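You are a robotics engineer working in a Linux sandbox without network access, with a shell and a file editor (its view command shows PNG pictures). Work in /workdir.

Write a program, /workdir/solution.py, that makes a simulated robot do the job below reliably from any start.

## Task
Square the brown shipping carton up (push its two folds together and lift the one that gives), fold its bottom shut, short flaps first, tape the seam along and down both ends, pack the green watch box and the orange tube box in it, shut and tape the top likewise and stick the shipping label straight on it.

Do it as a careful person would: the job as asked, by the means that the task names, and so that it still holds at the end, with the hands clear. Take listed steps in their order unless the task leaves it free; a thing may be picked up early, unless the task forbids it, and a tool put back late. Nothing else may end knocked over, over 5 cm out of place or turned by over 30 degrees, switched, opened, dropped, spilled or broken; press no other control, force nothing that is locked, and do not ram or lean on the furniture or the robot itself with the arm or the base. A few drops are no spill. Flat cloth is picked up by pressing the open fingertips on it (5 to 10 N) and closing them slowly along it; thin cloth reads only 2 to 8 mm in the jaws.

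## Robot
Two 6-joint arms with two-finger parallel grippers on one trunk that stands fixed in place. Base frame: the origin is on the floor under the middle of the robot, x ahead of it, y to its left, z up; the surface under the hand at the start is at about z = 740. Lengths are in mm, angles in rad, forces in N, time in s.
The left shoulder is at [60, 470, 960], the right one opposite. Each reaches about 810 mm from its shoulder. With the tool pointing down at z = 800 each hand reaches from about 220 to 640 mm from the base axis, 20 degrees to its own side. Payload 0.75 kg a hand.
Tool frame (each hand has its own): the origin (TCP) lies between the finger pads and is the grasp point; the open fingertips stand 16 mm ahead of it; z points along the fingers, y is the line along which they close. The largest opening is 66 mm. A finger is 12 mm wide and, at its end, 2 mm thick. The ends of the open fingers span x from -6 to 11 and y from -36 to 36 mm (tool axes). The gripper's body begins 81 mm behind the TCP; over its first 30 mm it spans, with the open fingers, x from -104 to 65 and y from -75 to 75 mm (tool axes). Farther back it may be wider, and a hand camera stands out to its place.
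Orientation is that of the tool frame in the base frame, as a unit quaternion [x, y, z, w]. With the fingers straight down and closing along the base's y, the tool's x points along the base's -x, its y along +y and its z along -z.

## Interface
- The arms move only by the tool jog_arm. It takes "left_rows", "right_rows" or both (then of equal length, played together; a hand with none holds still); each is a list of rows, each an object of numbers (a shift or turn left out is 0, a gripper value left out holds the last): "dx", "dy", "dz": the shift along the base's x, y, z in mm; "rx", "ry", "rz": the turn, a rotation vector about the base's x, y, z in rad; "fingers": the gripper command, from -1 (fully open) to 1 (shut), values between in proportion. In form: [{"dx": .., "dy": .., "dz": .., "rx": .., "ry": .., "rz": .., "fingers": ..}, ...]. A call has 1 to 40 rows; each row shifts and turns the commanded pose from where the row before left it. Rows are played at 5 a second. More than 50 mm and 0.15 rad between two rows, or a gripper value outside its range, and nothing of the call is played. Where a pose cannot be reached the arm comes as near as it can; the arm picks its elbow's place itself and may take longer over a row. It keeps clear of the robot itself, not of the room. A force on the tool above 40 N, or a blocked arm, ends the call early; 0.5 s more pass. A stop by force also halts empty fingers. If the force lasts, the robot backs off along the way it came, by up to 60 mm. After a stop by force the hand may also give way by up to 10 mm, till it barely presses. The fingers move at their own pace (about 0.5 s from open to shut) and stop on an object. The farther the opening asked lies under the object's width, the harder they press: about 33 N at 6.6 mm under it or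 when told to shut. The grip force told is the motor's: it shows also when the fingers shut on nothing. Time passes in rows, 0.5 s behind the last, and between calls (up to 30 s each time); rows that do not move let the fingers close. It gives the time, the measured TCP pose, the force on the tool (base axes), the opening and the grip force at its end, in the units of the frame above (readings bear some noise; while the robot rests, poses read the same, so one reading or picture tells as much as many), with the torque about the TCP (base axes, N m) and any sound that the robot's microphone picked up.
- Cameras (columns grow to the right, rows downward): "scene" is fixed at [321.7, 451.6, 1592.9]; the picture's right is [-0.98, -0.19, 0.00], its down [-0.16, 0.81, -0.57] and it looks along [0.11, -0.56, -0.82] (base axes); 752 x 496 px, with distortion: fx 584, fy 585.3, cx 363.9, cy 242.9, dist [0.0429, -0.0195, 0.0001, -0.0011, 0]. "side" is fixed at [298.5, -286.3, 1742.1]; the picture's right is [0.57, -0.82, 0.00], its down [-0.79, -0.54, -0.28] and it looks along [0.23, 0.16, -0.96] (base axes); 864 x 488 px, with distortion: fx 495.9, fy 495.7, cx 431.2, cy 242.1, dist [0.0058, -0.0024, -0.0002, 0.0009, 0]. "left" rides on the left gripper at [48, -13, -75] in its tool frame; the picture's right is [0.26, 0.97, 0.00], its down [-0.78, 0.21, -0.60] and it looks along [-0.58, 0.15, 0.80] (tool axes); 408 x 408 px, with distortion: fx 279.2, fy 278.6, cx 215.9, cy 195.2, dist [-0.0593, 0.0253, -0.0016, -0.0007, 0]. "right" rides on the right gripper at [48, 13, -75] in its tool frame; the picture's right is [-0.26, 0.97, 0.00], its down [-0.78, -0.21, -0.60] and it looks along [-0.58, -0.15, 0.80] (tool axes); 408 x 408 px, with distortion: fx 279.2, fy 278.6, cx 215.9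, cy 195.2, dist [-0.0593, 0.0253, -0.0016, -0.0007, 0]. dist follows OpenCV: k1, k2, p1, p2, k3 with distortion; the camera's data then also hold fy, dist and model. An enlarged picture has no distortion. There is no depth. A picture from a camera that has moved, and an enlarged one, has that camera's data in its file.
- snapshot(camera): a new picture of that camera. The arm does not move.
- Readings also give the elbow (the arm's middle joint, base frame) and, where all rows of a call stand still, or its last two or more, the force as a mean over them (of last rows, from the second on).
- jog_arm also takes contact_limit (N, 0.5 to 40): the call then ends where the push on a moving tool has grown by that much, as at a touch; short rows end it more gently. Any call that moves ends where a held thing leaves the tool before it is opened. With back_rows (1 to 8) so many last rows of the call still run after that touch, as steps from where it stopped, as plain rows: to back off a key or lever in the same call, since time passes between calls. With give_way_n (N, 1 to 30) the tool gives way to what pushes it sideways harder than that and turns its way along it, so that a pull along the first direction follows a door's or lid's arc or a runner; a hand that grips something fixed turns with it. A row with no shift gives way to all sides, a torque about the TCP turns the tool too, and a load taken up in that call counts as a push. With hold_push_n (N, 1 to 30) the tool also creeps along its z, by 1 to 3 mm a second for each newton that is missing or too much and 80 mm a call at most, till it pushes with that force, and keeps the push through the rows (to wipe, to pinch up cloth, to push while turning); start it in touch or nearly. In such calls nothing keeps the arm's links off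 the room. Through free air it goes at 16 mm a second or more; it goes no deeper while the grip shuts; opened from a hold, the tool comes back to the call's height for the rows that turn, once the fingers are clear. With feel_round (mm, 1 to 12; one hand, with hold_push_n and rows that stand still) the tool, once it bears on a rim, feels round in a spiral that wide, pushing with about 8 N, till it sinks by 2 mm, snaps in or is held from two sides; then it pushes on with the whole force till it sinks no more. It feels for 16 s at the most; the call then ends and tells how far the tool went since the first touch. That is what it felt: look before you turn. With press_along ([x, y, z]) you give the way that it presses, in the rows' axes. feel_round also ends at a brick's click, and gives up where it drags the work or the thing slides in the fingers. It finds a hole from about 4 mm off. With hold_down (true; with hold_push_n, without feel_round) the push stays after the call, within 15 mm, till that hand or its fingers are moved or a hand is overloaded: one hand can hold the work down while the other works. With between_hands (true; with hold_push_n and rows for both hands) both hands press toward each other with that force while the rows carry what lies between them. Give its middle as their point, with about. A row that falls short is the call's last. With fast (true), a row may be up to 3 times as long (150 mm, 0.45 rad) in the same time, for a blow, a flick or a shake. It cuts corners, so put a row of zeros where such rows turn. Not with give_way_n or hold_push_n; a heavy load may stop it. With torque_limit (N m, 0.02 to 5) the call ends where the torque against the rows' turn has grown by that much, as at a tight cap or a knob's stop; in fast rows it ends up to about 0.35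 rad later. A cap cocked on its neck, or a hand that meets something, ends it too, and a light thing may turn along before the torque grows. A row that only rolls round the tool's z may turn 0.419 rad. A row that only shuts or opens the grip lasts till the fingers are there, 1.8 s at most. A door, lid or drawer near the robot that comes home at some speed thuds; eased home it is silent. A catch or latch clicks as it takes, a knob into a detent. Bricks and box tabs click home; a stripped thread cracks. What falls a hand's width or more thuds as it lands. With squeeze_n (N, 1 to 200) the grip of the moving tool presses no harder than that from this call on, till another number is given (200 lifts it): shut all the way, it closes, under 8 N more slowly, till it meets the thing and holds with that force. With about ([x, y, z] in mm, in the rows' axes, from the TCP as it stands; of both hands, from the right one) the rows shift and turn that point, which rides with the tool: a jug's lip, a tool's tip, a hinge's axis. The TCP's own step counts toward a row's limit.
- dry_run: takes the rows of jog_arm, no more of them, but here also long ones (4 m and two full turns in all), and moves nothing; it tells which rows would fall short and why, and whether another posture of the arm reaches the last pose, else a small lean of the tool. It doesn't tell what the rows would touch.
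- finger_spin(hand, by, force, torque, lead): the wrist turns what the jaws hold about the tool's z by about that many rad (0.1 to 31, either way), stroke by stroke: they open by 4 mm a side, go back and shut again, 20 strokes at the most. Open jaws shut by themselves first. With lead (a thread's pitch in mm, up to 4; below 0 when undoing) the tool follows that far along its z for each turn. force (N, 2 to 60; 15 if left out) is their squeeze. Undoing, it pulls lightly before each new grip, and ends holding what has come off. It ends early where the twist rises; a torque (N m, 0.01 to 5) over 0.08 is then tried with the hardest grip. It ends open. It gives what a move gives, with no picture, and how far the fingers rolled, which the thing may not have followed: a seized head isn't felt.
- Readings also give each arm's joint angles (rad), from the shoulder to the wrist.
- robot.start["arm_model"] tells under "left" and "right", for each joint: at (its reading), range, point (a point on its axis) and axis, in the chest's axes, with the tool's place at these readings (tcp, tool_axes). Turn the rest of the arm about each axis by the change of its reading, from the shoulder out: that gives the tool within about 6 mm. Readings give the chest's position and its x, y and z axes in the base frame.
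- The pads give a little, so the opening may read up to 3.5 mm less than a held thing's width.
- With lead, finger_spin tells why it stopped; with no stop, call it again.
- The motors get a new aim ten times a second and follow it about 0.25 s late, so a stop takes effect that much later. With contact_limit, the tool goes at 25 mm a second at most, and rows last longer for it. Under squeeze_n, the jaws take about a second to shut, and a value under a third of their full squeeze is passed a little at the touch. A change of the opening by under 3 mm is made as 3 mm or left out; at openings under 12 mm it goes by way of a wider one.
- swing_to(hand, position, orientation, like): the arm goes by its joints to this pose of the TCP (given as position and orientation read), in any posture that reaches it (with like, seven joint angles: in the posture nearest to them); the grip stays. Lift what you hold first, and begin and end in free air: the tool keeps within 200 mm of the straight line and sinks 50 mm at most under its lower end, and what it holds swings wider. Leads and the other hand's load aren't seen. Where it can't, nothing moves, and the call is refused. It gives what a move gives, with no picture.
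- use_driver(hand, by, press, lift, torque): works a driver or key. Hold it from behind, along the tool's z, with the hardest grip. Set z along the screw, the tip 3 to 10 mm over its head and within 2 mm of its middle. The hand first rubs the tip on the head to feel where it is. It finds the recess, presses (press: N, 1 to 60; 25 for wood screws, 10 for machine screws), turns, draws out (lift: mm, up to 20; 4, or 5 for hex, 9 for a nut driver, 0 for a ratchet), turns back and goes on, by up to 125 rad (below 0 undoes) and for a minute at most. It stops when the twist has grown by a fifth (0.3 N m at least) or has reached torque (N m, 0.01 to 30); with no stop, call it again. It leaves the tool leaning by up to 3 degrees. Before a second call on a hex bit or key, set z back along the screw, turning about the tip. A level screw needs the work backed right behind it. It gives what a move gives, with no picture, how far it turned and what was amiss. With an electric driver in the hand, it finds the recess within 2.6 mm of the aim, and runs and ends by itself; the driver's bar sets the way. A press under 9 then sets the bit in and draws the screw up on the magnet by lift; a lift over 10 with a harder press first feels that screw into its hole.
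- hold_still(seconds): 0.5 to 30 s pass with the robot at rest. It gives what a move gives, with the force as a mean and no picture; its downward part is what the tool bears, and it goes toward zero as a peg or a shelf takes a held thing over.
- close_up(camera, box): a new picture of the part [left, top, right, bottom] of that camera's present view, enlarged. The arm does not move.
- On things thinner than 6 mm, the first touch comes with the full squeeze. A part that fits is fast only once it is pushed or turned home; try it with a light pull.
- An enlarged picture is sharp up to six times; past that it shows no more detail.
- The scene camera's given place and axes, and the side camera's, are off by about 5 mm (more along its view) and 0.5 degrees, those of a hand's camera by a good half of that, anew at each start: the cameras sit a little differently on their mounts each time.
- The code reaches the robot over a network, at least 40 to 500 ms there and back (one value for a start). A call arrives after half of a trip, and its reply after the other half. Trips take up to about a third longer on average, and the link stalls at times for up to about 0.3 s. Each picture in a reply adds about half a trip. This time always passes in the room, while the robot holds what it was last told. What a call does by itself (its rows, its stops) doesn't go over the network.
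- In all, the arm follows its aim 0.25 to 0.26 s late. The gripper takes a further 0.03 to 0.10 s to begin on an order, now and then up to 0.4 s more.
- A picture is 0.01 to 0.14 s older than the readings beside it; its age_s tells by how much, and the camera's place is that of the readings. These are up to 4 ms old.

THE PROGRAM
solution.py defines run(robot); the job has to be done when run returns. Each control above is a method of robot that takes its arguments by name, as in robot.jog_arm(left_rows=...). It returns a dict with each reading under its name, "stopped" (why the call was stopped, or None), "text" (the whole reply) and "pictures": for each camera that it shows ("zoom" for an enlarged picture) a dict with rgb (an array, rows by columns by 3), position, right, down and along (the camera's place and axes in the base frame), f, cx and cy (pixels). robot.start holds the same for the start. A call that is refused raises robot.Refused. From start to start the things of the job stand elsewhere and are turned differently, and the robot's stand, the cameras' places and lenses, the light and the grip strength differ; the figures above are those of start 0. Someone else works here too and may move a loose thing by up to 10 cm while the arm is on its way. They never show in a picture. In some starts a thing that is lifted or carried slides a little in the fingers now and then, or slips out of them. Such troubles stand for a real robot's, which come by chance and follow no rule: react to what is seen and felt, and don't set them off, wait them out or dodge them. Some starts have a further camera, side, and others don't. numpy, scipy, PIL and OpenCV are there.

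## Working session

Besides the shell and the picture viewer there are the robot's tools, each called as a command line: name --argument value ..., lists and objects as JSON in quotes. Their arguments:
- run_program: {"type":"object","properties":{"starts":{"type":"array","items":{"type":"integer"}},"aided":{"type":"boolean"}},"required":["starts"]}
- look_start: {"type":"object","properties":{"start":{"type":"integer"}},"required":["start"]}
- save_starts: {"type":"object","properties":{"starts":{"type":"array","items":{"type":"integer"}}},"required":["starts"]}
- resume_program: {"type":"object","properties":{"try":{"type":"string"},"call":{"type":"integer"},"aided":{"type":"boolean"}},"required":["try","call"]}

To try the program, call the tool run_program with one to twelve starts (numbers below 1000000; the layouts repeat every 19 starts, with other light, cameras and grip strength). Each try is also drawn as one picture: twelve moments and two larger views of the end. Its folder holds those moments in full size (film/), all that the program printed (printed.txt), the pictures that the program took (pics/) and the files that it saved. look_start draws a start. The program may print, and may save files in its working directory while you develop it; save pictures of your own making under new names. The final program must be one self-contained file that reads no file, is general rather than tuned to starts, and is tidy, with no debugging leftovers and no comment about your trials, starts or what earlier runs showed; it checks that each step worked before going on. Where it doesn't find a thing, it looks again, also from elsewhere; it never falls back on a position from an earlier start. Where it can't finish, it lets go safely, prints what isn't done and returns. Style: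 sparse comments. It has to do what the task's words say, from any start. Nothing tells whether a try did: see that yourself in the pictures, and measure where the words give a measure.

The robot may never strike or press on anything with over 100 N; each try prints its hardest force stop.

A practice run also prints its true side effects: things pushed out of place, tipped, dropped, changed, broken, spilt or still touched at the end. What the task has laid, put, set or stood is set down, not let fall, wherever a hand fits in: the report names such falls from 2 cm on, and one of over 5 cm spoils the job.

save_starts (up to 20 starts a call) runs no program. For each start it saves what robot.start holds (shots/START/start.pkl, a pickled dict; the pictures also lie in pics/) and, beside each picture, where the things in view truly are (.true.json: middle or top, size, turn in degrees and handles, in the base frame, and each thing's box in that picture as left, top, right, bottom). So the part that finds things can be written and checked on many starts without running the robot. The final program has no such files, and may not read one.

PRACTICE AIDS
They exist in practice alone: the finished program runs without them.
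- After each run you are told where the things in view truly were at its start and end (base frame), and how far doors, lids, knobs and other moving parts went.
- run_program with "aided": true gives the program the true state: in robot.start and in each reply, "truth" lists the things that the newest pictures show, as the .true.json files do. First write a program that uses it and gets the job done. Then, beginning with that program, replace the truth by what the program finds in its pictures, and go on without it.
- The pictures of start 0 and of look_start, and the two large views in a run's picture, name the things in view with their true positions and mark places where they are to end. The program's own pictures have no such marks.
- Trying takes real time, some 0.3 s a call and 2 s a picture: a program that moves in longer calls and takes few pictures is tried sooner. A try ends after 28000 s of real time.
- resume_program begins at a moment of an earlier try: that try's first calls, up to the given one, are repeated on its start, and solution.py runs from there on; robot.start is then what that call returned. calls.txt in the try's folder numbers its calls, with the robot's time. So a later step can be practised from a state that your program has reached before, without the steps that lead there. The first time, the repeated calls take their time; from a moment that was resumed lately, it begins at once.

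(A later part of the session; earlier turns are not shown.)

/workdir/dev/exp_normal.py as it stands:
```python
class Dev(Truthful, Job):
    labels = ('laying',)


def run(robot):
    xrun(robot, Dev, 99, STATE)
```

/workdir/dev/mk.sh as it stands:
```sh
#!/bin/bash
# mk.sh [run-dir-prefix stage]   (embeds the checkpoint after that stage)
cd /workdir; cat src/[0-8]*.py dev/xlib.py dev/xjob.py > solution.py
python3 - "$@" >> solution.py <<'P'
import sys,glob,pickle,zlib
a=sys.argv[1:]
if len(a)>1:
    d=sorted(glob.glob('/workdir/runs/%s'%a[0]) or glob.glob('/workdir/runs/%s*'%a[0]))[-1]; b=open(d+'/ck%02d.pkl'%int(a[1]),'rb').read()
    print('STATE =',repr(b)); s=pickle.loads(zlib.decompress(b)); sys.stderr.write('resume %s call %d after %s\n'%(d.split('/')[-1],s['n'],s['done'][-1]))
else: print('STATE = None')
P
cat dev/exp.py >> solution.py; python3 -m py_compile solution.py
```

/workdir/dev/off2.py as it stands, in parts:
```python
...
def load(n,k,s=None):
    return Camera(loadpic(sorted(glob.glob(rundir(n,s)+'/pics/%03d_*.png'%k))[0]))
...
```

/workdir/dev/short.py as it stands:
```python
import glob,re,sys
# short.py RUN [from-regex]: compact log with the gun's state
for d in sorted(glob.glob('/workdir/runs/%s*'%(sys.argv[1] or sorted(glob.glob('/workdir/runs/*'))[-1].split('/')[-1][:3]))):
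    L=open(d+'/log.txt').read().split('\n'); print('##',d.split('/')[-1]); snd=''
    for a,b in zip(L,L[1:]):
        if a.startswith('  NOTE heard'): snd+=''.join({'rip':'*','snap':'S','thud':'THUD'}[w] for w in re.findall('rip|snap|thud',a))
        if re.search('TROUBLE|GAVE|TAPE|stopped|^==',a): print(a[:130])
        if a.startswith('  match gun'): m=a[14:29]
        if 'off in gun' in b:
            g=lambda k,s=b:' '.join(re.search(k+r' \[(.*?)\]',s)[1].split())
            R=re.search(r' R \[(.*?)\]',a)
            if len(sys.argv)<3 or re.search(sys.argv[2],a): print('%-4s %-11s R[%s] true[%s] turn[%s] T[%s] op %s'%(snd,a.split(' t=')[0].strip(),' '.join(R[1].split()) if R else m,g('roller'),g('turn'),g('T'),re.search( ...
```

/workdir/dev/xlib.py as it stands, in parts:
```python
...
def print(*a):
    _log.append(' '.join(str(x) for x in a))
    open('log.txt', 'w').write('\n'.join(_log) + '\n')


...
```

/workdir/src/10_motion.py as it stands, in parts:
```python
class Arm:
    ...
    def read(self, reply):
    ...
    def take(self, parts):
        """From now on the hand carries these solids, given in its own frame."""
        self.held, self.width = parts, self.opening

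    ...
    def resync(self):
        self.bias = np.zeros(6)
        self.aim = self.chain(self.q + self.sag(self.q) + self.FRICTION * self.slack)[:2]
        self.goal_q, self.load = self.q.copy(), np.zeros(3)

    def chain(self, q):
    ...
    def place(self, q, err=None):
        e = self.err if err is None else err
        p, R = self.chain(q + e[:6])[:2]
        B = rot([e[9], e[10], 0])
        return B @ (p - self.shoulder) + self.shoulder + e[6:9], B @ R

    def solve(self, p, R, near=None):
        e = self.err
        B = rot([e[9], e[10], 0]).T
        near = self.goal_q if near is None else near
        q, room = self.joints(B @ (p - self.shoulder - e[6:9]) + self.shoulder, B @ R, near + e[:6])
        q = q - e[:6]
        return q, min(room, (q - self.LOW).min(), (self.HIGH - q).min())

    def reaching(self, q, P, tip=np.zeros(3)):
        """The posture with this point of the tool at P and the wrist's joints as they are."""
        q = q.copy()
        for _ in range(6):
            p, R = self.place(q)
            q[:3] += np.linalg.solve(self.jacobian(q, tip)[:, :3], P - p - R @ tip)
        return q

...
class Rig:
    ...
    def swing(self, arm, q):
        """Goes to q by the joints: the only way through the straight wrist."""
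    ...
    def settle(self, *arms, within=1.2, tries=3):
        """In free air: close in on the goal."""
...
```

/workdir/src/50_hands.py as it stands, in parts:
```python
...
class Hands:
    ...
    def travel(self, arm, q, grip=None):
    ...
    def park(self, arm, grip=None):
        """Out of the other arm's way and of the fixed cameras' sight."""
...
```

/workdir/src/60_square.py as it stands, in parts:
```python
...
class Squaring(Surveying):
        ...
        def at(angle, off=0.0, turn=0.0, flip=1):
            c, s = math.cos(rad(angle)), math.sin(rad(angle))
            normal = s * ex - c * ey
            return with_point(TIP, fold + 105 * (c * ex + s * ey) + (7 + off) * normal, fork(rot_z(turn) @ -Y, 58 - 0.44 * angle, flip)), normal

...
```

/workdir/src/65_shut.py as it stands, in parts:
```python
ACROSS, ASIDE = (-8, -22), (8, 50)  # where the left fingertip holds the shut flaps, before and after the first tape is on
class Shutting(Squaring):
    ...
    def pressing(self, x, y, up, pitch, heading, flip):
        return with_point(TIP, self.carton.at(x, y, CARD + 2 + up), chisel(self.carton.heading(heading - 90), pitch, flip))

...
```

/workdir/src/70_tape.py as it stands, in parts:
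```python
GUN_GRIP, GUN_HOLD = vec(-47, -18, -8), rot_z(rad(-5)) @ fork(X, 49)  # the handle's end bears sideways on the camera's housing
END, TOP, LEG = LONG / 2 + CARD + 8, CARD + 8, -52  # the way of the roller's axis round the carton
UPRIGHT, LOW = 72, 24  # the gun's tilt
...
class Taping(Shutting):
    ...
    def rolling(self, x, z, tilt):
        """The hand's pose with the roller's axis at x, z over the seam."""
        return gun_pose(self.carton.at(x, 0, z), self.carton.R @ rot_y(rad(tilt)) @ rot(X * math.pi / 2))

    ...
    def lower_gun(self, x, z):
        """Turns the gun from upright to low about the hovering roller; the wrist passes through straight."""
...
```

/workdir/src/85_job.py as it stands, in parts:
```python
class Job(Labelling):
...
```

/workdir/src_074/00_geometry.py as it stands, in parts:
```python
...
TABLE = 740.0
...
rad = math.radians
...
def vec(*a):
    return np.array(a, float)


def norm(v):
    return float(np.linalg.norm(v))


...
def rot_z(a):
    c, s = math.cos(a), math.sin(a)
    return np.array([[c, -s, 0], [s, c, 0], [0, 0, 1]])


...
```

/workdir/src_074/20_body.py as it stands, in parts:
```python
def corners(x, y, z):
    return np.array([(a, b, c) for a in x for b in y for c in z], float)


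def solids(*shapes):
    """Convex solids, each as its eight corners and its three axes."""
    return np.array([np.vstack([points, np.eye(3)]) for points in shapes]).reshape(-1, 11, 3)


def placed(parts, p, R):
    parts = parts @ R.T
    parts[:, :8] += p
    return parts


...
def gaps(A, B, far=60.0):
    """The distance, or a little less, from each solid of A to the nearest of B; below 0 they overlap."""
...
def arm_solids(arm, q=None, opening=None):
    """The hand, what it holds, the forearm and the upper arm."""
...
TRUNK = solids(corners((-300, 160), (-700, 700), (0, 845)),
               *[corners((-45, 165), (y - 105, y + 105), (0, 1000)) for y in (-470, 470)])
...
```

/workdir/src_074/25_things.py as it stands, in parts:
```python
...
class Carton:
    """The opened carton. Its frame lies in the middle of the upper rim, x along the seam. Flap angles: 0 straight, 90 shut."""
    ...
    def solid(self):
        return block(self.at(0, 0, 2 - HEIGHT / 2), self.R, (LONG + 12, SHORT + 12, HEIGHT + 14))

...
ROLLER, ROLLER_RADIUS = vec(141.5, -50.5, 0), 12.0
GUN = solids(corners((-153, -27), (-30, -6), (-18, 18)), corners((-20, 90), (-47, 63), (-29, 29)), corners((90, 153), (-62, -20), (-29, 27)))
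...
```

```bash
cd /workdir && cat > /tmp/pl2.py <<'E'
import pickle,glob,numpy as np
G={}
exec(''.join(open(f).read() for f in sorted(glob.glob('/workdir/src/[0-8]*.py'))),G); globals().update(G)
class R:
    start=pickle.load(open('/workdir/shots/0/start.pkl','rb'))
np.set_printoptions(precision=2,suppress=True,linewidth=200)
job=Job(R); r=job.right; l=job.left
r.opening=22
r.take(placed(GUN, -GUN_HOLD.T @ GUN_GRIP, GUN_HOLD.T)); r.tip = GUN_HOLD.T @ (ROLLER - GUN_GRIP)
def cross(x,y,top,yaw,hx,hy,hz,low=LOW,show=False):
    job.carton=Carton(vec(x,y,top),rot_z(rad(yaw)))
    q=r.solve(*job.rolling(END+28,LEG-10,80),vec(0.8,0.3,1.5,1,1,1.5))
    spot=job.carton.at(hx,hy,hz)
    def P(t):
        p,R=job.rolling(hx,hz,t); return p+job.carton.R[:,1]*hy,R
    q0=r.solve(*P(UPRIGHT),q[0])[0]; q1=r.solve(*P(low),q0*(1,1,1,1,-1,1))[0]
    ql=l.solve(*job.pressing(*ASIDE,0,35,12,1),vec(0,.3,1.3,0,1.2,0))[0]; LS=arm_solids(l,ql,0)
    gs=[];gl=[]
    for t in np.linspace(0,1,11):
        q=r.reaching(q0+(q1-q0)*t,spot,r.tip); parts=arm_solids(r,q,22)
        gs.append(gaps(parts[:-2],TRUNK).min()); gl.append(gaps(parts,LS).min())
        if show:
            p,R=r.place(q); Gn=R@GUN_HOLD.T; print(q, 'wrist',r.chain(q)[3].round(), 'gun x',Gn[:,0],'axis',Gn[:,2],'%.0f %.0f'%(gs[-1],gl[-1]))
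    return min(gs),min(gl)
cross(370,-95,922,0,-132,0,29,show=True)
print()
cross(370,-185,922,0,-132,0,29,show=True)
for top in (922,848):
  for hx in (-132,-95):
    print('rim',top,'hover',hx)
    for x in (370,400,430):
        print(x,*['%4d/%3d'%cross(x,y,top,0,hx,0,29) for y in (-95,-110,-125,-150,-170,-185,-200)])
E
python3 /tmp/pl2.py
```

```text
[ 1.09 -0.32  1.88  0.32  0.76  2.42] wrist [ 181. -238. 1268.] gun x [ 0.31  0.   -0.95] axis [-0. -1. -0.] 60 50
[ 1.08 -0.46  2.07  0.45  0.58  2.26] wrist [ 164. -277. 1243.] gun x [ 0.37  0.12 -0.92] axis [ 0.02 -0.99 -0.13] 60 59
[ 1.09 -0.59  2.25  0.58  0.41  2.09] wrist [ 143. -309. 1215.] gun x [ 0.43  0.22 -0.87] axis [ 0.03 -0.97 -0.23] 60 60
[ 1.15 -0.69  2.4   0.71  0.24  1.93] wrist [ 123. -331. 1186.] gun x [ 0.5   0.3  -0.81] axis [ 0.05 -0.95 -0.32] 60 60
[ 1.24 -0.75  2.52  0.85  0.07  1.77] wrist [ 104. -344. 1161.] gun x [ 0.56  0.34 -0.75] axis [ 0.07 -0.93 -0.37] 44 60
[ 1.35 -0.77  2.59  0.98 -0.1   1.61] wrist [  87. -349. 1143.] gun x [ 0.62  0.36 -0.7 ] axis [ 0.09 -0.91 -0.4 ] 38 60
[ 1.49 -0.76  2.63  1.11 -0.27  1.44] wrist [  70. -347. 1131.] gun x [ 0.67  0.35 -0.65] axis [ 0.11 -0.91 -0.39] 37 60
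[ 1.63 -0.71  2.62  1.24 -0.45  1.28] wrist [  52. -338. 1125.] gun x [ 0.73  0.32 -0.6 ] axis [ 0.12 -0.93 -0.35] 41 60
[ 1.77 -0.61  2.57  1.37 -0.62  1.12] wrist [  29. -319. 1125.] gun x [ 0.79  0.25 -0.56] axis [ 0.12 -0.96 -0.27] 50 60
[ 1.89 -0.45  2.47  1.5  -0.79  0.96] wrist [  -0. -287. 1126.] gun x [ 0.85  0.15 -0.5 ] axis [ 0.08 -0.98 -0.15] 60 60
[ 1.96 -0.23  2.31  1.63 -0.96  0.79] wrist [ -36. -238. 1121.] gun x [ 0.91  0.   -0.41] axis [ 0. -1.  0.] 60 60

[ 0.87 -0.57  2.06  0.5   0.9   2.17] wrist [ 181. -328. 1268.] gun x [ 0.31 -0.   -0.95] axis [-0. -1. -0.] 60 50
[ 0.85 -0.82  2.32  0.62  0.7   2.03] wrist [ 140. -379. 1228.] gun x [ 0.42  0.15 -0.89] axis [-0.02 -0.98 -0.18] 60 60
[ 0.89 -1.06  2.56  0.75  0.49  1.89] wrist [ 102. -417. 1178.] gun x [ 0.54  0.28 -0.8 ] axis [-0.01 -0.94 -0.34] 39 60
[ 0.99 -1.28  2.78  0.87  0.29  1.75] wrist [  76. -445. 1125.] gun x [ 0.62  0.38 -0.68] axis [ 0.02 -0.88 -0.48] -2 60
[ 1.13 -1.48  2.96  1.    0.08  1.6 ] wrist [  63. -465. 1074.] gun x [ 0.68  0.47 -0.57] axis [ 0.06 -0.8  -0.59] -41 60
[ 1.32  0.26  2.12  1.12 -0.12  1.46] wrist [ 146. -140. 1017.] gun x [ 0.53 -0.11 -0.84] axis [ 0.02 -0.99  0.14] 20 -3
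[ 1.52 -1.82  3.21  1.25 -0.33  1.32] wrist [  60. -481.  998.] gun x [ 0.7   0.59 -0.41] axis [ 0.09 -0.64 -0.76] -78 60
[ 1.74 -1.85  3.21  1.37 -0.53  1.18] wrist [  62. -482.  998.] gun x [ 0.68  0.6  -0.42] axis [ 0.06 -0.62 -0.78] -79 60
[ 1.95 -1.29  2.94  1.49 -0.74  1.03] wrist [  50. -445. 1078.] gun x [ 0.72  0.43 -0.55] axis [ 0.1  -0.85 -0.52] -35 60
[ 2.11 -1.17  2.84  1.62 -0.94  0.89] wrist [  37. -432. 1102.] gun x [ 0.76  0.33 -0.56] axis [ 0.09 -0.91 -0.42] -13 60
[ 2.16 -0.53  2.54  1.74 -1.15  0.75] wrist [ -36. -328. 1121.] gun x [ 0.91 -0.   -0.41] axis [-0. -1. -0.] 32 60
rim 922 hover -132
370   37/ 49   20/ 49    2/ 49  -22/ 49  -47/ 49  -78/ -3 -121/ 47
400   47/ 49   31/ 49   15/ 49   -3/ 49  -18/ 49  -33/ 49  -66/ 49
430   56/ 49   41/ 49   27/ 49   11/ 49   -1/ 49  -10/ 49  -20/ 49
rim 922 hover -95
370   49/ 47   34/ 47   18/ 47    0/ 46  -14/ 46  -26/ 47  -48/ 46
400   58/ 47   44/ 47   30/ 48   14/ 47    2/ 47   -4/ 47  -14/ 47
430   60/ 48   53/ 48   39/ 48   28/ 48   22/ 48   18/ 48   12/ 48
rim 848 hover -132
370   46/ 49   29/ 49   12/ 49  -17/ 49  -43/ 49  -64/ 49 -107/ 49
400   54/ 49   41/ 49   25/ 49   -1/ 49  -24/ 49  -42/ 49  -60/ 49
430   60/ 49   53/ 49   38/ 49   13/ 49   -7/ 49  -22/ 49  -38/ 49
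rim 848 hover -95
370   56/ 49   44/ 48   28/ 48    2/ 48  -20/ 48  -37/ 48  -55/ 48
400   60/ 48   56/ 48   41/ 49   16/ 49   -3/ 49  -18/ 49  -34/ 49
430   60/ 49   60/ 49   47/ 49   27/ 49   10/ 49   -2/ 49  -14/ 49
```

```bash
cd /workdir && cat >> /tmp/pl2.py <<'E'
print('-----')
def cross2(x,y,top,yaw,hx,hy,hz,k,show=False):
    job.carton=Carton(vec(x,y,top),rot_z(rad(yaw)))
    q=r.solve(*job.rolling(END+28,LEG-10,80),vec(0.8,0.3,1.5,1,1,1.5))
    spot=job.carton.at(hx,0,hz)
    q0=r.solve(*job.rolling(hx,hz,UPRIGHT),q[0])[0]; q1=r.solve(*job.rolling(hx,hz,LOW),q0*(1,1,1,1,-1,1))[0]
    ql=l.solve(*job.pressing(*ASIDE,0,35,12,1),vec(0,.3,1.3,0,1.2,0))[0]; LS=arm_solids(l,ql,0)
    gs=[];gl=[];gc=[]
    for t in np.linspace(0,1,11):
        b=math.sin(math.pi*t)
        q=r.reaching(q0+(q1-q0)*t+vec(0,0,0,0,0,k*b),spot+hy*b*Y,r.tip); parts=arm_solids(r,q,22)
        gs.append(gaps(parts[:-2],TRUNK).min()); gl.append(gaps(parts,LS).min()); gc.append(gaps(parts,job.carton.solid()).min())
        if show:
            p,R=r.place(q); Gn=R@GUN_HOLD.T; print(q, 'wrist',r.chain(q)[3].round(), 'gun x',Gn[:,0],'axis',Gn[:,2],'%.0f %.0f %.0f'%(gs[-1],gl[-1],gc[-1]))
    return min(gs),min(gl),min(gc)
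for top in (922,848):
  for x,y in ((370,-95),(370,-140),(370,-185),(400,-200)):
    for hx in (-132,-100):
        print(top,x,y,hx,*['%4d/%3d/%2d'%cross2(x,y,top,0,hx,0,29,k) for k in (-0.6,-0.3,0,0.3,0.5,0.7,0.9)])
cross2(370,-185,922,0,-100,0,29,0.6,True)
cross2(370,-185,922,0,-100,0,29,-0.6,True)
E
python3 /tmp/pl2.py | sed -n '/-----/,$p'
```

```text
-----
922 370 -95 -132   28/ 45/ 4   30/ 49/ 7   37/ 49/ 8   39/ 49/ 4   28/ 49/ 0   27/ 49/ 1   29/ 49/ 0
922 370 -95 -100   41/ 43/ 1   41/ 49/ 0   48/ 49/-4   53/ 49/-6   44/ 49/-6   38/ 49/-6   39/ 49/-8
922 370 -140 -132   -9/ 49/ 3  -13/ 49/ 6  -13/ 49/ 6  -10/ 49/ 3   -8/ 49/ 0  -12/ 49/ 0  -15/ 49/ 0
922 370 -140 -100   10/ 46/ 1    5/ 49/-1    3/ 49/-5    9/ 49/-7   11/ 49/-7    7/ 49/-7    0/ 49/-9
922 370 -185 -132  -71/ 49/ 0  -80/ 49/ 2  -78/ -3/ 2  -80/ 49/-3  -81/ 49/-4  -81/ 49/-2  -94/ 49/-6
922 370 -185 -100  -29/ 49/ 0  -33/ 49/-3  -31/ 49/-7  -28/ 49/-9  -27/ 49/-9  -25/ 49/-8  -31/ 49/-11
922 400 -200 -132 -137/ 49/ 1  -76/ 46/ 4  -66/ 49/ 5  -55/ 49/ 3  -51/ 49/ 0  -49/ 49/ 0  -59/ 49/ 1
922 400 -200 -100  -29/ 49/ 1  -14/ 49/-1  -18/ 49/-5  -17/ 49/-8  -15/ 49/-8  -13/ 49/-8  -12/ 49/-8
848 370 -95 -132   29/ 44/ 7   38/ 49/10   46/ 49/10   39/ 49/ 7   39/ 49/ 4   40/ 49/ 3   43/ 49/ 1
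848 370 -95 -100   38/ 40/ 0   46/ 48/ 1   54/ 49/-1   50/ 49/-3   47/ 49/-4   48/ 49/-4   50/ 49/-5
848 370 -140 -132   -8/ 46/ 6   -3/ 49/ 9   -5/ 49/10   -8/ 49/ 6   -7/ 49/ 4   -4/ 49/ 3   -1/ 49/ 1
848 370 -140 -100    5/ 42/ 0    7/ 49/ 1   10/ 49/-2    5/ 49/-4    3/ 49/-4    5/ 49/-4    9/ 49/-6
848 370 -185 -132  -72/ 49/ 3  -65/ 49/ 7  -64/ 49/ 7  -62/ 49/ 3  -58/ 49/ 1  -55/ 49/ 2  -60/ 49/ 0
848 370 -185 -100  -44/ 45/ 2  -42/ 49/ 0  -40/ 49/-4  -43/ 49/-6  -42/ 49/-6  -39/ 49/-5  -36/ 49/-8
848 400 -200 -132  -61/ 49/ 5  -62/ 49/ 9  -60/ 49/10  -61/ 49/ 7  -60/ 49/ 5  -56/ 49/ 4  -54/ 49/ 3
848 400 -200 -100  -37/ 43/ 1  -36/ 49/ 1  -37/ 49/-2  -36/ 49/-4  -36/ 49/-5  -38/ 49/-5  -39/ 49/-5
[ 0.75 -0.5   2.01  0.59  0.94  2.03] wrist [ 213. -328. 1268.] gun x [ 0.31  0.   -0.95] axis [ 0. -1. -0.] 60 50 6
[ 0.68 -0.66  2.21  0.7   0.75  2.08] wrist [ 186. -368. 1240.] gun x [ 0.3   0.11 -0.95] axis [-0.21 -0.96 -0.18] 60 60 2
[ 0.66 -0.84  2.41  0.81  0.56  2.12] wrist [ 153. -398. 1206.] gun x [ 0.32  0.22 -0.92] axis [-0.36 -0.87 -0.33] 60 59 -1
[ 0.69 -1.    2.58  0.92  0.36  2.12] wrist [ 122. -419. 1169.] gun x [ 0.37  0.32 -0.87] axis [-0.45 -0.76 -0.47] 33 58 -3
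[ 0.78 -1.13  2.73  1.04  0.17  2.07] wrist [  99. -432. 1135.] gun x [ 0.43  0.39 -0.82] axis [-0.48 -0.67 -0.57] 7 60 -5
[ 0.93 -1.22  2.82  1.15 -0.03  1.96] wrist [  84. -439. 1109.] gun x [ 0.48  0.43 -0.77] axis [-0.46 -0.62 -0.64] -12 60 -6
[ 1.12 -1.25  2.87  1.26 -0.22  1.8 ] wrist [  75. -440. 1095.] gun x [ 0.53  0.43 -0.73] axis [-0.41 -0.62 -0.67] -24 60 -7
[ 1.34 -1.24  2.88  1.37 -0.41  1.58] wrist [  68. -436. 1094.] gun x [ 0.59  0.4  -0.71] axis [-0.33 -0.68 -0.66] -26 57 -8
[ 1.58 -1.15  2.83  1.48 -0.61  1.31] wrist [  59. -422. 1105.] gun x [ 0.66  0.32 -0.68] axis [-0.22 -0.78 -0.58] -18 57 -9
[ 1.81 -0.96  2.73  1.59 -0.8   1.01] wrist [  40. -390. 1122.] gun x [ 0.77  0.18 -0.62] axis [-0.09 -0.92 -0.39] 1 54 -5
[ 1.99 -0.59  2.58  1.7  -1.    0.69] wrist [  -4. -328. 1121.] gun x [ 0.91  0.   -0.41] axis [ 0. -1. -0.] 32 56 5
[ 0.75 -0.5   2.01  0.59  0.94  2.03] wrist [ 213. -328. 1268.] gun x [ 0.31  0.   -0.95] axis [ 0. -1. -0.] 60 50 6
[ 0.8  -0.76  2.31  0.7   0.75  1.71] wrist [ 154. -373. 1226.] gun x [ 0.54  0.16 -0.83] axis [ 0.14 -0.99 -0.1 ] 60 51 2
[ 0.9  -1.    2.58  0.81  0.56  1.41] wrist [ 109. -408. 1171.] gun x [ 0.71  0.28 -0.65] axis [ 0.26 -0.96 -0.14] 46 60 0
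[ 1.02 -1.19  2.8   0.92  0.36  1.14] wrist [  83. -433. 1116.] gun x [ 0.81  0.37 -0.46] axis [ 0.34 -0.93 -0.14] 15 60 1
[ 1.18 -1.31  2.96  1.04  0.17  0.93] wrist [  69. -448. 1073.] gun x [ 0.85  0.42 -0.32] axis [ 0.39 -0.91 -0.14] -23 60 2
[ 1.35 -1.37  3.05  1.15 -0.03  0.76] wrist [  64. -454. 1046.] gun x [ 0.87  0.44 -0.23] axis [ 0.42 -0.9  -0.14] -29 60 3
[ 1.53 -1.37  3.08  1.26 -0.22  0.66] wrist [  61. -456. 1035.] gun x [ 0.88  0.44 -0.2 ] axis [ 0.42 -0.9  -0.15] -30 60 2
[ 1.71 -1.33  3.07  1.37 -0.41  0.61] wrist [  58. -452. 1040.] gun x [ 0.88  0.42 -0.23] axis [ 0.39 -0.9  -0.18] -30 60 2
[ 1.86 -1.21  2.98  1.48 -0.61  0.61] wrist [  50. -437. 1061.] gun x [ 0.88  0.37 -0.3 ] axis [ 0.33 -0.93 -0.18] -21 60 1
[ 1.97 -0.96  2.82  1.59 -0.8   0.64] wrist [  31. -400. 1095.] gun x [ 0.9   0.24 -0.37] axis [ 0.21 -0.97 -0.11] 1 60 2
[ 1.99 -0.59  2.58  1.7  -1.    0.69] wrist [  -4. -328. 1121.] gun x [ 0.91  0.   -0.41] axis [ 0. -1.  0.] 32 56 5
```

```bash
cd /workdir && cp dev/exp.py dev/exp_normal.py && cat dev/xlib.py | cut -c1-200 | head -70 && cat > dev/exp.py <<'E'
class Dev(Truthful, Job):
    pass


def run(robot):
    job = Dev(robot); rig = job.rig; r = job.right
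    job.things = {'table': solids(corners((180, 1100), (-900, 900), (300, TABLE + 60)))}
    job.park(job.left)
    r.tip = GUN_HOLD.T @ (ROLLER - GUN_GRIP)
    for top in (922, 848):
        for z in (-6, LEG + 4):
            job.carton = Carton(vec(370, -110, top), np.eye(3))
            q = r.solve(*job.rolling(-END, z, LOW), vec(1.96, -0.23, 2.31, 1.63, -0.96, 0.79))[0]
            box, job.carton = job.carton, None
            try:
                job.travel(r, q, 0.33)
            except Trouble as e:
                print('travel', e)
                rig.swing(r, q)
            rig.settle(r)
            d = robot.dry_run(right_rows=[dict(dy=-5.0)] * 30)
            print(top, z, r.point, d['text'][:500])
    for top in (922, 848):
        for y, x in ((-125, -132), (-140, -132), (-155, -132), (-170, -132), (-185, -100), (-185, -66), (-200, -66), (-200, -32)):
            box = Carton(vec(370, y, top), np.eye(3)); job.carton = box
            q = r.solve(*job.rolling(x, TOP + 18, UPRIGHT), vec(0.8, 0.3, 1.5, 0.3, 1, 2.3))[0]
            job.carton = None
            try:
                job.travel(r, q); job.carton = box
                job.lower_gun(x, TOP + 18)
                print(top, y, x, 'd %.0f' % norm((box.at(x, 0, 0) - r.shoulder)[:2]), 'ok')
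            except Trouble as e:
                print(top, y, x, 'd %.0f' % norm((box.at(x, 0, 0) - r.shoulder)[:2]), e)
                r.resync()
E
dev/mk.sh
```

```text
import pickle, time, zlib
np.set_printoptions(precision=2, suppress=True, linewidth=200)
_log = []


def print(*a):
    _log.append(' '.join(str(x) for x in a))
    open('log.txt', 'w').write('\n'.join(_log) + '\n')


JOBS = []
TR, RAW, GAUGE = {}, {}, [np.zeros(3), 0.0]
_heard = Rig.heard


def gauged(t):
    R = rot_z(GAUGE[1]); t = dict(t)
    for k in ('centre', 'pivot'):
        if k in t: t[k] = R @ vec(*t[k]) + GAUGE[0]
    if 'handles' in t: t['handles'] = [R @ vec(*h) + GAUGE[0] for h in t['handles']]
    if 'axis' in t: t['axis'] = R @ vec(*t['axis'])
    if 'yaw' in t: t['yaw'] = t['yaw'] + math.degrees(GAUGE[1])
    return t


def heard(self, r):
    for t in (r.get('truth') or []):
        n = t['name'].replace('brown shipping ', ''); RAW[n] = t; TR[n] = gauged(t)
    for k, n in NAMES.items():
        job = JOBS and JOBS[0]
        if job and k in job.things and k in job.poses and n in TR and any(t['name'] == n for t in r.get('truth') or []):
            d = true_pose(k)[:2] - job.poses[k][:2]
            if norm(d) > 14 and (k, tuple(np.round(d / 10))) not in JOBS:
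                JOBS.append((k, tuple(np.round(d / 10)))); print('  MOVED', k, np.round(d), 'yaw', round(TR[n]['yaw']), 'tilt', TR[n].get('tilt'), 'z', TR[n]['centre'][2], 't=%.0f' % self.last['time_s
    if 'left_position' in r:
        self.last = r
        self.calls = getattr(self, 'calls', 0) + 1
        extra = [l for l in r['text'].split('\n') if not l.startswith(('left_', 'right_', 'chest', 'time_s', 'left joints', 'right joints', 'truth', 'stops so far'))]
        if any(extra) and self.calls > 1:
            print('  NOTE', ' / '.join(extra)[:200])
    return _heard(self, r)


Rig.heard = heard


def show(rig, arm, tag=''):
    p, R = arm.pose
    print(tag, arm.name[0], 't=%.0f' % rig.last['time_s'], p, 'lag', arm.goal[0] - p, 'a%.1f' % np.degrees(norm(unrot(R @ arm.goal[1].T))), 'F', arm.force, 'op', arm.opening)


def true_flat():
    if 'carton' not in TR:
        a = rad(TR['carton left wall']['yaw']) if 0 else math.atan2(*(TR['carton back wall']['centre'] - TR['carton left wall']['centre'])[1::-1])
        return vec(*(TR['carton left wall']['centre'][:2] + 105 * rot_z(a)[:2, 0]), a)
    c = TR['carton']; a = rad(c['yaw'])
    return vec(c['centre'][0] + 75 * math.cos(a), c['centre'][1] + 75 * math.sin(a), a)


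def ang(n):
    return TR['carton ' + n]['now']


QNEAR = vec(0.6, 0.4, 1.3, 0, 1.2, 0)


def angs():
    return ' '.join('%s=%.0f' % (''.join(w[0] for w in n.split()[1:]), t['now']) for n, t in sorted(TR.items()) if 'now' in t and (abs(t['now']) > 0.5 and 'back wall' not in n))
```

run_program --starts '[0]' --aided true

```text
start 0: the program ran to its end; ended at 279 s after 160 calls; force stops 0; side effects: none; picture: runs/076_start0/film.png
truly, at the start (base frame, mm): brown shipping carton middle [430.0, -148.0, 742.0], turned -90.0 degrees; green watch box middle [455.0, 100.0, 770.0], turned -77.0 degrees; brown shipping carton inside top [383.0, -148.0, 818.0], turned -90.0 degrees; orange tube box middle [483.0, 223.0, 768.0], turned 162.0 degrees; shipping label middle [604.0, 140.0, 815.0], turned -90.0 degrees; brown shipping carton left bottom flap middle [343.0, -118.0, 748.0], turned to 0.0 degrees (shut 90.0, open 0.0); brown shipping carton front bottom flap middle [339.0, -148.0, 742.0], turned to 0.0 degrees (shut 90.0, open 0.0); brown shipping carton left wall middle [430.0, -118.0, 748.0], turned to 2.0 degrees (shut 90.0, open 0.0); brown shipping carton back bottom flap middle [340.0, -298.0, 751.0], turned to 0.0 degrees (shut 90.0, open 0.0); order board middle [420.0, 170.0, 744.0], turned -90.0 degrees; brown shipping carton back wall middle [431.0, -298.0, 751.0], turned to 178.0 degrees (shut 90.0, open 0.0); brown shipping carton left top flap middle [517.0, -117.0, 748.0], turned to 0.0 degrees (shut 90.0, open 0.0); brown shipping carton front top flap middle [522.0, -147.0, 742.0], turned to 0.0 degrees (shut 90.0, open 0.0); brown shipping carton back top flap middle [523.0, -297.0, 751.0], turned to 0.0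 degrees (shut 90.0, open 0.0)
truly, at the end (base frame, mm): brown shipping carton middle [430.0, -148.0, 742.0], turned -90.0 degrees; green watch box middle [455.0, 100.0, 770.0], turned -77.0 degrees; brown shipping carton inside top [383.0, -148.0, 818.0], turned -90.0 degrees; orange tube box middle [483.0, 223.0, 768.0], turned 162.0 degrees; shipping label middle [604.0, 140.0, 815.0], turned -90.0 degrees; brown shipping carton front bottom flap middle [339.0, -148.0, 742.0], turned to 0.0 degrees (shut 90.0, open 0.0); brown shipping carton left bottom flap middle [343.0, -118.0, 748.0], turned to 0.0 degrees (shut 90.0, open 0.0); brown shipping carton back bottom flap middle [340.0, -298.0, 751.0], turned to 0.0 degrees (shut 90.0, open 0.0); brown shipping carton left wall middle [430.0, -118.0, 748.0], turned to 2.0 degrees (shut 90.0, open 0.0); brown shipping carton back wall middle [431.0, -298.0, 751.0], turned to 178.0 degrees (shut 90.0, open 0.0); brown shipping carton left top flap middle [517.0, -117.0, 748.0], turned to 0.0 degrees (shut 90.0, open 0.0); order board middle [420.0, 170.0, 744.0], turned -90.0 degrees; brown shipping carton front top flap middle [522.0, -147.0, 742.0], turned to 0.0 degrees (shut 90.0, open 0.0); brown shipping carton back top flap middle [523.0, -297.0, 751.0], turned to 0.0 degrees (shut 90.0, open 0.0)
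truly, parts that move: brown shipping carton left bottom flap turns from 90 (shut) to 0 (open) degrees: 0 at the start, 0 to 0 on the way, 0 at the end; brown shipping carton front bottom flap turns from 90 (shut) to 0 (open) degrees: 0 at the start, 0 to 0 on the way, 0 at the end; brown shipping carton left wall turns from 90 (shut) to 0 (open) degrees: 2 at the start, 2 to 2 on the way, 2 at the end; brown shipping carton back bottom flap turns from 90 (shut) to 0 (open) degrees: 0 at the start, 0 to 0 on the way, 0 at the end; brown shipping carton back wall turns from 90 (shut) to 0 (open) degrees: 178 at the start, 178 to 178 on the way, 178 at the end; brown shipping carton left top flap turns from 90 (shut) to 0 (open) degrees: 0 at the start, 0 to 0 on the way, 0 at the end; brown shipping carton front top flap turns from 90 (shut) to 0 (open) degrees: 0 at the start, 0 to 0 on the way, 0 at the end; brown shipping carton back top flap turns from 90 (shut) to 0 (open) degrees: 0 at the start, 0 to 0 on the way, 0 at the end
```

```bash
cd /workdir && d=$(ls -d runs/076*); cat $d/log.txt 2>/dev/null | grep -v "^after" | cut -c1-420 | head -70
```

```text
922 -6 [ 253.62 -107.42  917.44] every row is in reach
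922 -48 [ 253.85 -109.28  877.02] right hand would fall short: row 30 (row 30: the arm would meet the robot's body; short by 6.0 mm and 0.0 rad; no clear posture reaches the last pose from here; it does with the tool turned by [-0.175, 0.175, 0.105] rad about the base axes)
848 -6 [ 253.2  -107.94  840.54] right hand would fall short: row 29, 30 (row 29: the arm would meet the robot's body; short by 5.0 mm and 0.0 rad; no clear posture reaches the last pose from here; it does with the tool turned by [-0.349, 0.332, 0.192] rad about the base axes)
848 -48 [ 252.79 -109.63  799.94] right hand would fall short: row 23, 24, 25, 26, 27, 28, 29, 30 (row 23: the arm would meet the robot's body; short by 4.0 mm and 0.0 rad; no clear posture reaches the last pose from here; it does with the tool turned by [-0.349, 0.349, 0.192] rad about the base axes)
922 -125 -132 d 388 ok
922 -140 -132 d 375 ok
922 -155 -132 d 362 ok
922 -170 -132 d 349 ok
922 -185 -100 d 354 ok
922 -185 -66 d 375 ok
922 -200 -66 d 364 ok
922 -200 -32 d 388 ok
848 -125 -132 d 388 ok
848 -140 -132 d 375 ok
848 -155 -132 d 362 ok
848 -170 -132 d 349 ok
848 -185 -100 d 354 ok
848 -185 -66 d 375 ok
848 -200 -66 d 364 ok
848 -200 -32 d 388 ok
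```

```bash
cd /workdir && cp dev/exp_normal.py dev/exp.py; for s in 57 64; do python3 dev/short.py 075_start$s | grep -B4 -A3 "slipped" | cut -c1-150; grep -E "match gun|thud|held thing left" runs/075_start$s/log.txt | cut -c1-150; done; grep -h "slipped" runs/07[45]*/log.txt | sort | uniq -c; grep -l slipped runs/0[567]*/log.txt
```

```text
== 3 fold the near short flap of the bottom t=300 calls 180 cpu 24
  NOTE stopped in row 4 (right hand): the held thing left the tool; the commanded pose is now the measured one
== 4 fold the long flaps of the bottom and tape them t=354 calls 217 cpu 29
  NOTE stopped in row 10 (right hand): the held thing left the tool; the commanded pose is now the measured one
TROUBLE something slipped out of the right hand
     gun         R[  [ 443 -563]  ] true[145 -500 30] turn[0. -0.3 -0.2] T[-0.1 0.2 0.] op 22.1
     ready       R[145 -1 -61] true[137 4 -64] turn[-0.2 1. -1.9] T[0.1 0.1 -0.] op 22.1
     116 -52 80  R[120 -6 -60] true[121 3 -64] turn[-0.4 2.4 1.] T[-0. -0.7 0.] op 23.0
--
     -116 -48 24 R[-111 -1 -51] true[-121 -13 -67] turn[0.6 -3.4 -4.6] T[0. 1.2 0.1] op 22.1
     near leg    R[-111 -1 -51] true[-121 -13 -67] turn[0.6 -3.4 -4.6] T[0. 1.2 0.1] op 22.1
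     taped       R[-148 -1 49] true[-158 -13 33] turn[0.6 -3.2 -4.9] T[0.1 0.3 0.1] op 22.1
  NOTE heard: snap, thud / stopped in row 18 (right hand): the held thing left the tool; the commanded pose is now the measured on
TROUBLE something slipped out of the right hand
TROUBLE the gun is not to be seen
TROUBLE the gun is not to be seen
GAVE UP the gun is not to be seen
  match gun     [ 498 -507]   10 views 3 clear 0.65 shown 3.0 like 0.95 err [-2  0] 0
  NOTE stopped in row 4 (right hand): the held thing left the tool; the commanded pose is now the measured one
  NOTE stopped in row 4 (right hand): the held thing left the tool; the commanded pose is now the measured one
  match gun     [ 498 -507]   11 views 4 clear 0.65 shown 3.3 like 0.99 err [-3  0] 0
  match gun     [ 498 -507]    8 views 4 clear 0.64 shown 2.0 like 0.99 err [-2  0] -2
  NOTE stopped in row 10 (right hand): the held thing left the tool; the commanded pose is now the measured one
  match gun     [ 465 -539]   16 views 4 clear 0.14 shown 3.1 like 0.11 err [20 24] 9
  match gun     [ 444 -562]    8 views 4 clear 0.66 shown 2.9 like 0.99 err [-1  1] 0
  match gun     [ 443 -563]    7 views 4 clear 0.64 shown 1.8 like 0.99 err [-2  0] -0
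  NOTE heard: snap, thud / stopped in row 18 (right hand): the held thing left the tool; the commanded pose is now the measured one
  match gun     [ 420 -543]    4 views 4 clear -0.06 shown 2.8 like -0.95 err [-225 -292] 30
  match gun     [ 584 -228]  -48 views 4 clear 0.14 shown 0.8 like 0.00 err [-61  23] -21
  match gun     [ 420 -545]    2 views 4 clear -0.06 shown 2.8 like -0.95 err [-225 -294] 29
  match gun     [ 583 -227]  -49 views 4 clear 0.09 shown 1.0 like -0.11 err [-62  24] -22
  match gun     [ 422 -568]   -1 views 4 clear -0.06 shown 3.0 like -0.96 err [-223 -318] 26
  match gun     [ 582 -225]  -50 views 4 clear 0.04 shown 1.6 like -0.39 err [-64  26] -23
  match gun     [ 422 -587]   -3 views 4 clear -0.06 shown 2.6 like -0.95 err [-223 -336] 23
  match gun     [ 685 -261]  -25 views 4 clear 0.07 shown 1.8 like -0.19 err [ 39 -10] 2
  match gun     [ 411 -594]   -4 views 4 clear -0.11 shown 1.9 like -1.00 err [-224 -346] 21
  match gun     [ 555 -214]  -47 views 4 clear 0.01 shown 0.8 like -0.12 err [-80  33] -21
  match gun     [ 414 -592]   16 views 4 clear -0.12 shown 2.7 like -1.00 err [-221 -344] 41
  match gun     [ 679 -249]  -29 views 4 clear 0.12 shown 1.8 like 0.02 err [44 -1] -3
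  match gun     [ 422 -586]   -3 views 4 clear -0.06 shown 2.8 like -0.97 err [-213 -339] 23
  match gun     [ 679 -249]  -29 views 4 clear 0.05 shown 1.2 like -0.13 err [44 -1] -3
  match gun     [ 421 -570]   -2 views 4 clear -0.07 shown 2.9 like -0.95 err [-214 -322] 23
  match gun     [ 679 -249]  -29 views 4 clear 0.07 shown 1.2 like -0.13 err [43 -1] -3
  match gun     [ 419 -591]    7 views 4 clear -0.06 shown 3.1 like -0.96 err [-216 -343] 32
  match gun     [ 645 -244]  -26 views 4 clear 0.19 shown 2.0 like -0.09 err [10  3] -0
  match gun     [ 421 -581]   -1 views 4 clear -0.08 shown 2.9 like -0.96 err [-214 -333] 25
  match gun     [ 679 -249]  -29 views 4 clear 0.05 shown 1.3 like -0.13 err [44 -1] -3
  match gun     [ 422 -590]   -2 views 4 clear -0.07 shown 2.8 like -0.95 err [-213 -342] 24
  match gun     [ 679 -249]  -29 views 4 clear 0.09 shown 1.9 like -0.12 err [44 -1] -3
  match gun     [ 422 -591]   -4 views 4 clear -0.07 shown 3.1 like -0.96 err [-213 -343] 21
  match gun     [ 679 -249]  -29 views 4 clear 0.07 shown 1.5 like -0.14 err [44 -1] -3
     -116 -48 24 R[-112 -1 -50] true[-120 -12 -61] turn[0.5 -2.8 -3.2] T[-0.1 1.1 0.] op 22.1
     near leg    R[-112 -1 -50] true[-120 -12 -61] turn[0.5 -2.8 -3.2] T[-0.1 1.1 0.] op 22.1
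S    taped       R[-146 -3 50] true[-154 -15 39] turn[0.6 -3.3 -3.3] T[0.1 0.3 0.1] op 22.1
  NOTE heard: thud / stopped in row 24 (right hand): the held thing left the tool; the commanded pose is now the measured one
TROUBLE something slipped out of the right hand
THUD gun         R[  [ 639 -448]  ] true[417 -362 8] turn[0.1 -0.7 -2.3] T[-0.1 0.2 0.] op 22.1
     ready       R[146 2 -65] true[132 16 -65] turn[-0.4 2.3 -3.1] T[-0.1 0.1 0.] op 21.8
     116 -52 80  R[124 -4 -59] true[122 12 -61] turn[-0.5 2.9 0.4] T[-0.1 -0.8 0.] op 22.7
--
     taped       R[-146 -3 50] true[-155 -17 37] turn[0.6 -3.4 -3.6] T[0.1 0.3 0.2] op 22.3
  TAPE (False,)
S    gun         R[  [ 437 -448]  ] true[203 -371 38] turn[0.1 -0.5 -1.2] T[-0.2 0.3 -0.] op 22.1
  NOTE heard: thud / stopped in row 4 (right hand): the held thing left the tool; the commanded pose is now the measured one
TROUBLE something slipped out of the right hand
THUD gun         R[  [ 457 -506]  ] true[219 -455 31] turn[-0.2 1.3 -0.7] T[-0.1 0.2 -0.] op 22.3
     ready       R[146 3 -63] true[140 5 -64] turn[-0.2 1.2 -0.9] T[-0. 0.1 -0.1] op 22.3
     116 -52 80  R[122 -1 -58] true[120 2 -60] turn[-0.3 1.5 0.5] T[0.1 -0.7 0.] op 22.9
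  match gun     [ 433 -446]   17 views 3 clear 0.65 shown 2.3 like 1.00 err [ 2 -1] 0
  NOTE stopped in row 4 (right hand): the held thing left the tool; the commanded pose is now the measured one
  match gun     [ 434 -444]   17 views 4 clear 0.64 shown 3.1 like 1.00 err [3 0] 0
  match gun     [ 432 -445]   17 views 4 clear 0.62 shown 1.8 like 1.00 err [0 0] 0
  match gun     [ 439 -450]   16 views 4 clear 0.65 shown 3.2 like 1.00 err [2 0] 0
  match gun     [ 439 -449]   16 views 4 clear 0.62 shown 1.9 like 1.00 err [2 1] 0
  match gun     [ 439 -447]   16 views 4 clear 0.65 shown 3.1 like 1.00 err [3 0] 0
  match gun     [ 439 -447]   16 views 4 clear 0.61 shown 1.9 like 1.00 err [ 3 -1] -0
  match gun     [ 439 -451]   16 views 4 clear 0.65 shown 3.4 like 0.99 err [3 1] 0
  match gun     [ 439 -451]   15 views 4 clear 0.63 shown 2.1 like 1.00 err [3 1] -0
  NOTE heard: thud / stopped in row 24 (right hand): the held thing left the tool; the commanded pose is now the measured one
  match gun     [ 408 -419]   16 views 4 clear -0.13 shown 2.7 like -1.00 err [-230   33] -3
  match gun     [ 640 -450]   20 views 4 clear 0.64 shown 3.3 like 0.99 err [1 3] 1
  match gun     [ 639 -448]   13 views 3 clear 0.42 shown 2.1 like 1.00 err [0 4] -6
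  match gun     [ 444 -450]   12 views 4 clear 0.63 shown 3.4 like 0.76 err [2 0] 0
  match gun     [ 443 -450]   12 views 4 clear 0.62 shown 2.1 like 1.00 err [1 0] 0
  match gun     [ 436 -449]   16 views 4 clear 0.61 shown 3.4 like 0.96 err [2 0] -0
  match gun     [ 437 -448]   15 views 4 clear 0.62 shown 2.1 like 0.99 err [2 1] -0
  NOTE heard: thud / stopped in row 4 (right hand): the held thing left the tool; the commanded pose is now the measured one
  match gun     [ 460 -480]   17 views 4 clear 0.19 shown 3.4 like 0.15 err [ 6 27] 12
  match gun     [ 458 -507]    5 views 4 clear 0.65 shown 3.4 like 0.96 err [4 0] -0
  match gun     [ 457 -506]    5 views 4 clear 0.63 shown 2.5 like 1.00 err [3 1] 0
  match gun     [ 438 -448]   16 views 4 clear 0.64 shown 3.3 like 0.99 err [2 1] 0
  match gun     [ 438 -448]   16 views 4 clear 0.63 shown 2.0 like 1.00 err [2 2] 0
  match gun     [ 439 -449]   16 views 4 clear 0.64 shown 3.3 like 0.99 err [3 0] -0
  match gun     [ 438 -448]   16 views 4 clear 0.62 shown 2.0 like 1.00 err [2 0] -0
  match gun     [ 437 -448]   15 views 4 clear 0.64 shown 3.3 like 0.99 err [2 0] 1
  match gun     [ 438 -448]   15 views 4 clear 0.62 shown 2.0 like 0.99 err [3 1] 1
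  match gun     [ 440 -448]   15 views 4 clear 0.64 shown 3.3 like 0.88 err [3 0] -0
  match gun     [ 439 -448]   15 views 4 clear 0.62 shown 2.0 like 1.00 err [2 0] -1
  match gun     [ 439 -448]   16 views 4 clear 0.63 shown 3.3 like 0.99 err [3 0] -0
  match gun     [ 438 -448]   15 views 4 clear 0.61 shown 2.0 like 1.00 err [2 0] -0
      5 TROUBLE something slipped out of the right hand
runs/058_start51/log.txt
runs/061_start43/log.txt
runs/061_start44/log.txt
runs/066_start44/log.txt
runs/074_start57/log.txt
runs/075_start57/log.txt
runs/075_start64/log.txt
```

```bash
cd /workdir && for f in runs/058_start51 runs/061_start43 runs/061_start44 runs/066_start44 runs/074_start57; do echo "## $f"; grep -B4 "TROUBLE something slipped" $f/log.txt | cut -c1-170; done; ls runs/075_start57 | head -20; ls runs/075_start57/pics | tail -5; ls runs/075_start57/film; tail -30 runs/075_start57/calls.txt | cut -c1-160 | head -5
```

```text
## runs/058_start51
  match gun     [ 470 -496]    9 views 4 clear 0.63 shown 2.1 like 1.00 err [4 2] 1
gun        t=704 L [ -7 -20   2] [-1  1 10] op 21.6 [ 389 -111  922] yaw 9 tilt 0 skew 1 [90 87 90 90] [0 0 0 2]
      roller [ 146 -437   34] off in gun [-2 -3  3] turn [ 0.1 -0.8 -0.9] T [-0.1  0.2  0.1]
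  NOTE heard: thud / stopped in row 4 (right hand): the held thing left the tool; the commanded pose is now the measured one
TROUBLE something slipped out of the right hand
## runs/061_start43
  NOTE heard: snap
taped      t=1198 L [ 9 48  2] [ 2  2 16] R [-152   -1   45] [ 1  0 -6] op 0.0 21.9 [370 -98 848] yaw 2 tilt 0 skew -0 [92 90 92 90] [90 90 90 90]
      roller [-146   -3   37] off in gun [10 -4  2] turn [ 0.4 -2.4 -0.6] T [ 0.1  0.2 -0. ]
  NOTE heard: thud / stopped in row 25 (right hand): the held thing left the tool; the commanded pose is now the measured one
TROUBLE something slipped out of the right hand
## runs/061_start44
  match gun     [ 496 -459]    8 views 3 clear 0.63 shown 1.5 like 0.99 err [3 0] -2
gun        t=428 L [ -4 -12   2] [ 0  2 12] op 0.0 21.8 [ 404 -117  922] yaw 6 tilt 0 skew 0 [92 88 92 90] [ 0 -1  0  2]
      roller [ 188 -387   37] off in gun [-3 -1  4] turn [ 0.3 -1.4 -0.1] T [-0.1  0.2  0. ]
  NOTE heard: thud / stopped in row 5 (right hand): the held thing left the tool; the commanded pose is now the measured one
TROUBLE something slipped out of the right hand
--
  match gun     [ 568 -468]    1 views 3 clear 0.65 shown 1.8 like 1.00 err [2 0] -0
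gun        t=518 L [ -2 -17   2] [0 1 8] op 0.0 21.8 [ 398 -108  922] yaw 5 tilt 0 skew 2 [90 87 90 90] [0 1 0 1]
      roller [ 266 -427   17] off in gun [ 0  8 -3] turn [-0.2  1.1  2.7] T [-0.1  0.3 -0. ]
  NOTE heard: thud / stopped (right hand): the held thing left the tool; the commanded pose is now the measured one
TROUBLE something slipped out of the right hand
## runs/066_start44
      roller [-121  -12  -65] off in gun [ -1 -13   6] turn [ 0.2 -1.3 -2.5] T [-0.1  1.2  0. ]
taped      t=604 L [ 7 50  2] [ 2  2 11] R [-149   -9   45] [-1  1 -6] op 0.0 22.5 [ 405 -112  922] yaw 6 tilt 0 skew 1 [90 90 90 90] [0 2 0 1]
      roller [-157  -17   34] off in gun [ -2 -14   8] turn [ 0.3 -1.7 -2.6] T [ 0.   0.2 -0.1]
  NOTE heard: snap, thud / stopped in row 21 (right hand): the held thing left the tool; the commanded pose is now the measured one
TROUBLE something slipped out of the right hand
## runs/074_start57
      roller [-125  -33  -92] off in gun [-22 -50  46] turn [  2.5 -13.9 -14.5] T [-0.1  0.9 -0.3]
taped      t=1337 L [11 49  3] [ 1  1 16] R [-145   17   44] [ 0  0 -8] op 0.0 22.0 [ 406 -128  848] yaw 5 tilt 0 skew -2 [91 90 90 90] [90 90 90 90]
      roller [-165  -11   22] off in gun [ -8 -28  29] turn [ 1.4 -7.6 -8. ] T [ 0.1  0.2 -0.1]
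  NOTE heard: snap, thud / stopped in row 22 (right hand): the held thing left the tool; the commanded pose is now the measured one
TROUBLE something slipped out of the right hand
calls.txt
ck00.pkl
ck01.pkl
ck02.pkl
ck03.pkl
d001_flat.pkl
d002_leaflet.pkl
d003_flat.pkl
d004_gun.pkl
d005_label.pkl
d006_green.pkl
d007_orange.pkl
d008_board.pkl
d009_leaflet.pkl
d010_flat.pkl
d011_flap.pkl
d012_flat.pkl
d013_flat.pkl
d014_flat.pkl
d015_flat.pkl
624_zoom.png
625_left.json
625_left.png
626_right.json
626_right.png
00_0s.png
01_32s.png
02_69s.png
03_100s.png
04_148s.png
05_205s.png
06_265s.png
07_380s.png
08_525s.png
09_689s.png
10_771s.png
11_862s.png
547 828.5 s jog_arm
548 829.4 s jog_arm
549 830.2 s jog_arm
550 831.5 s jog_arm
551 834.8 s jog_arm
```

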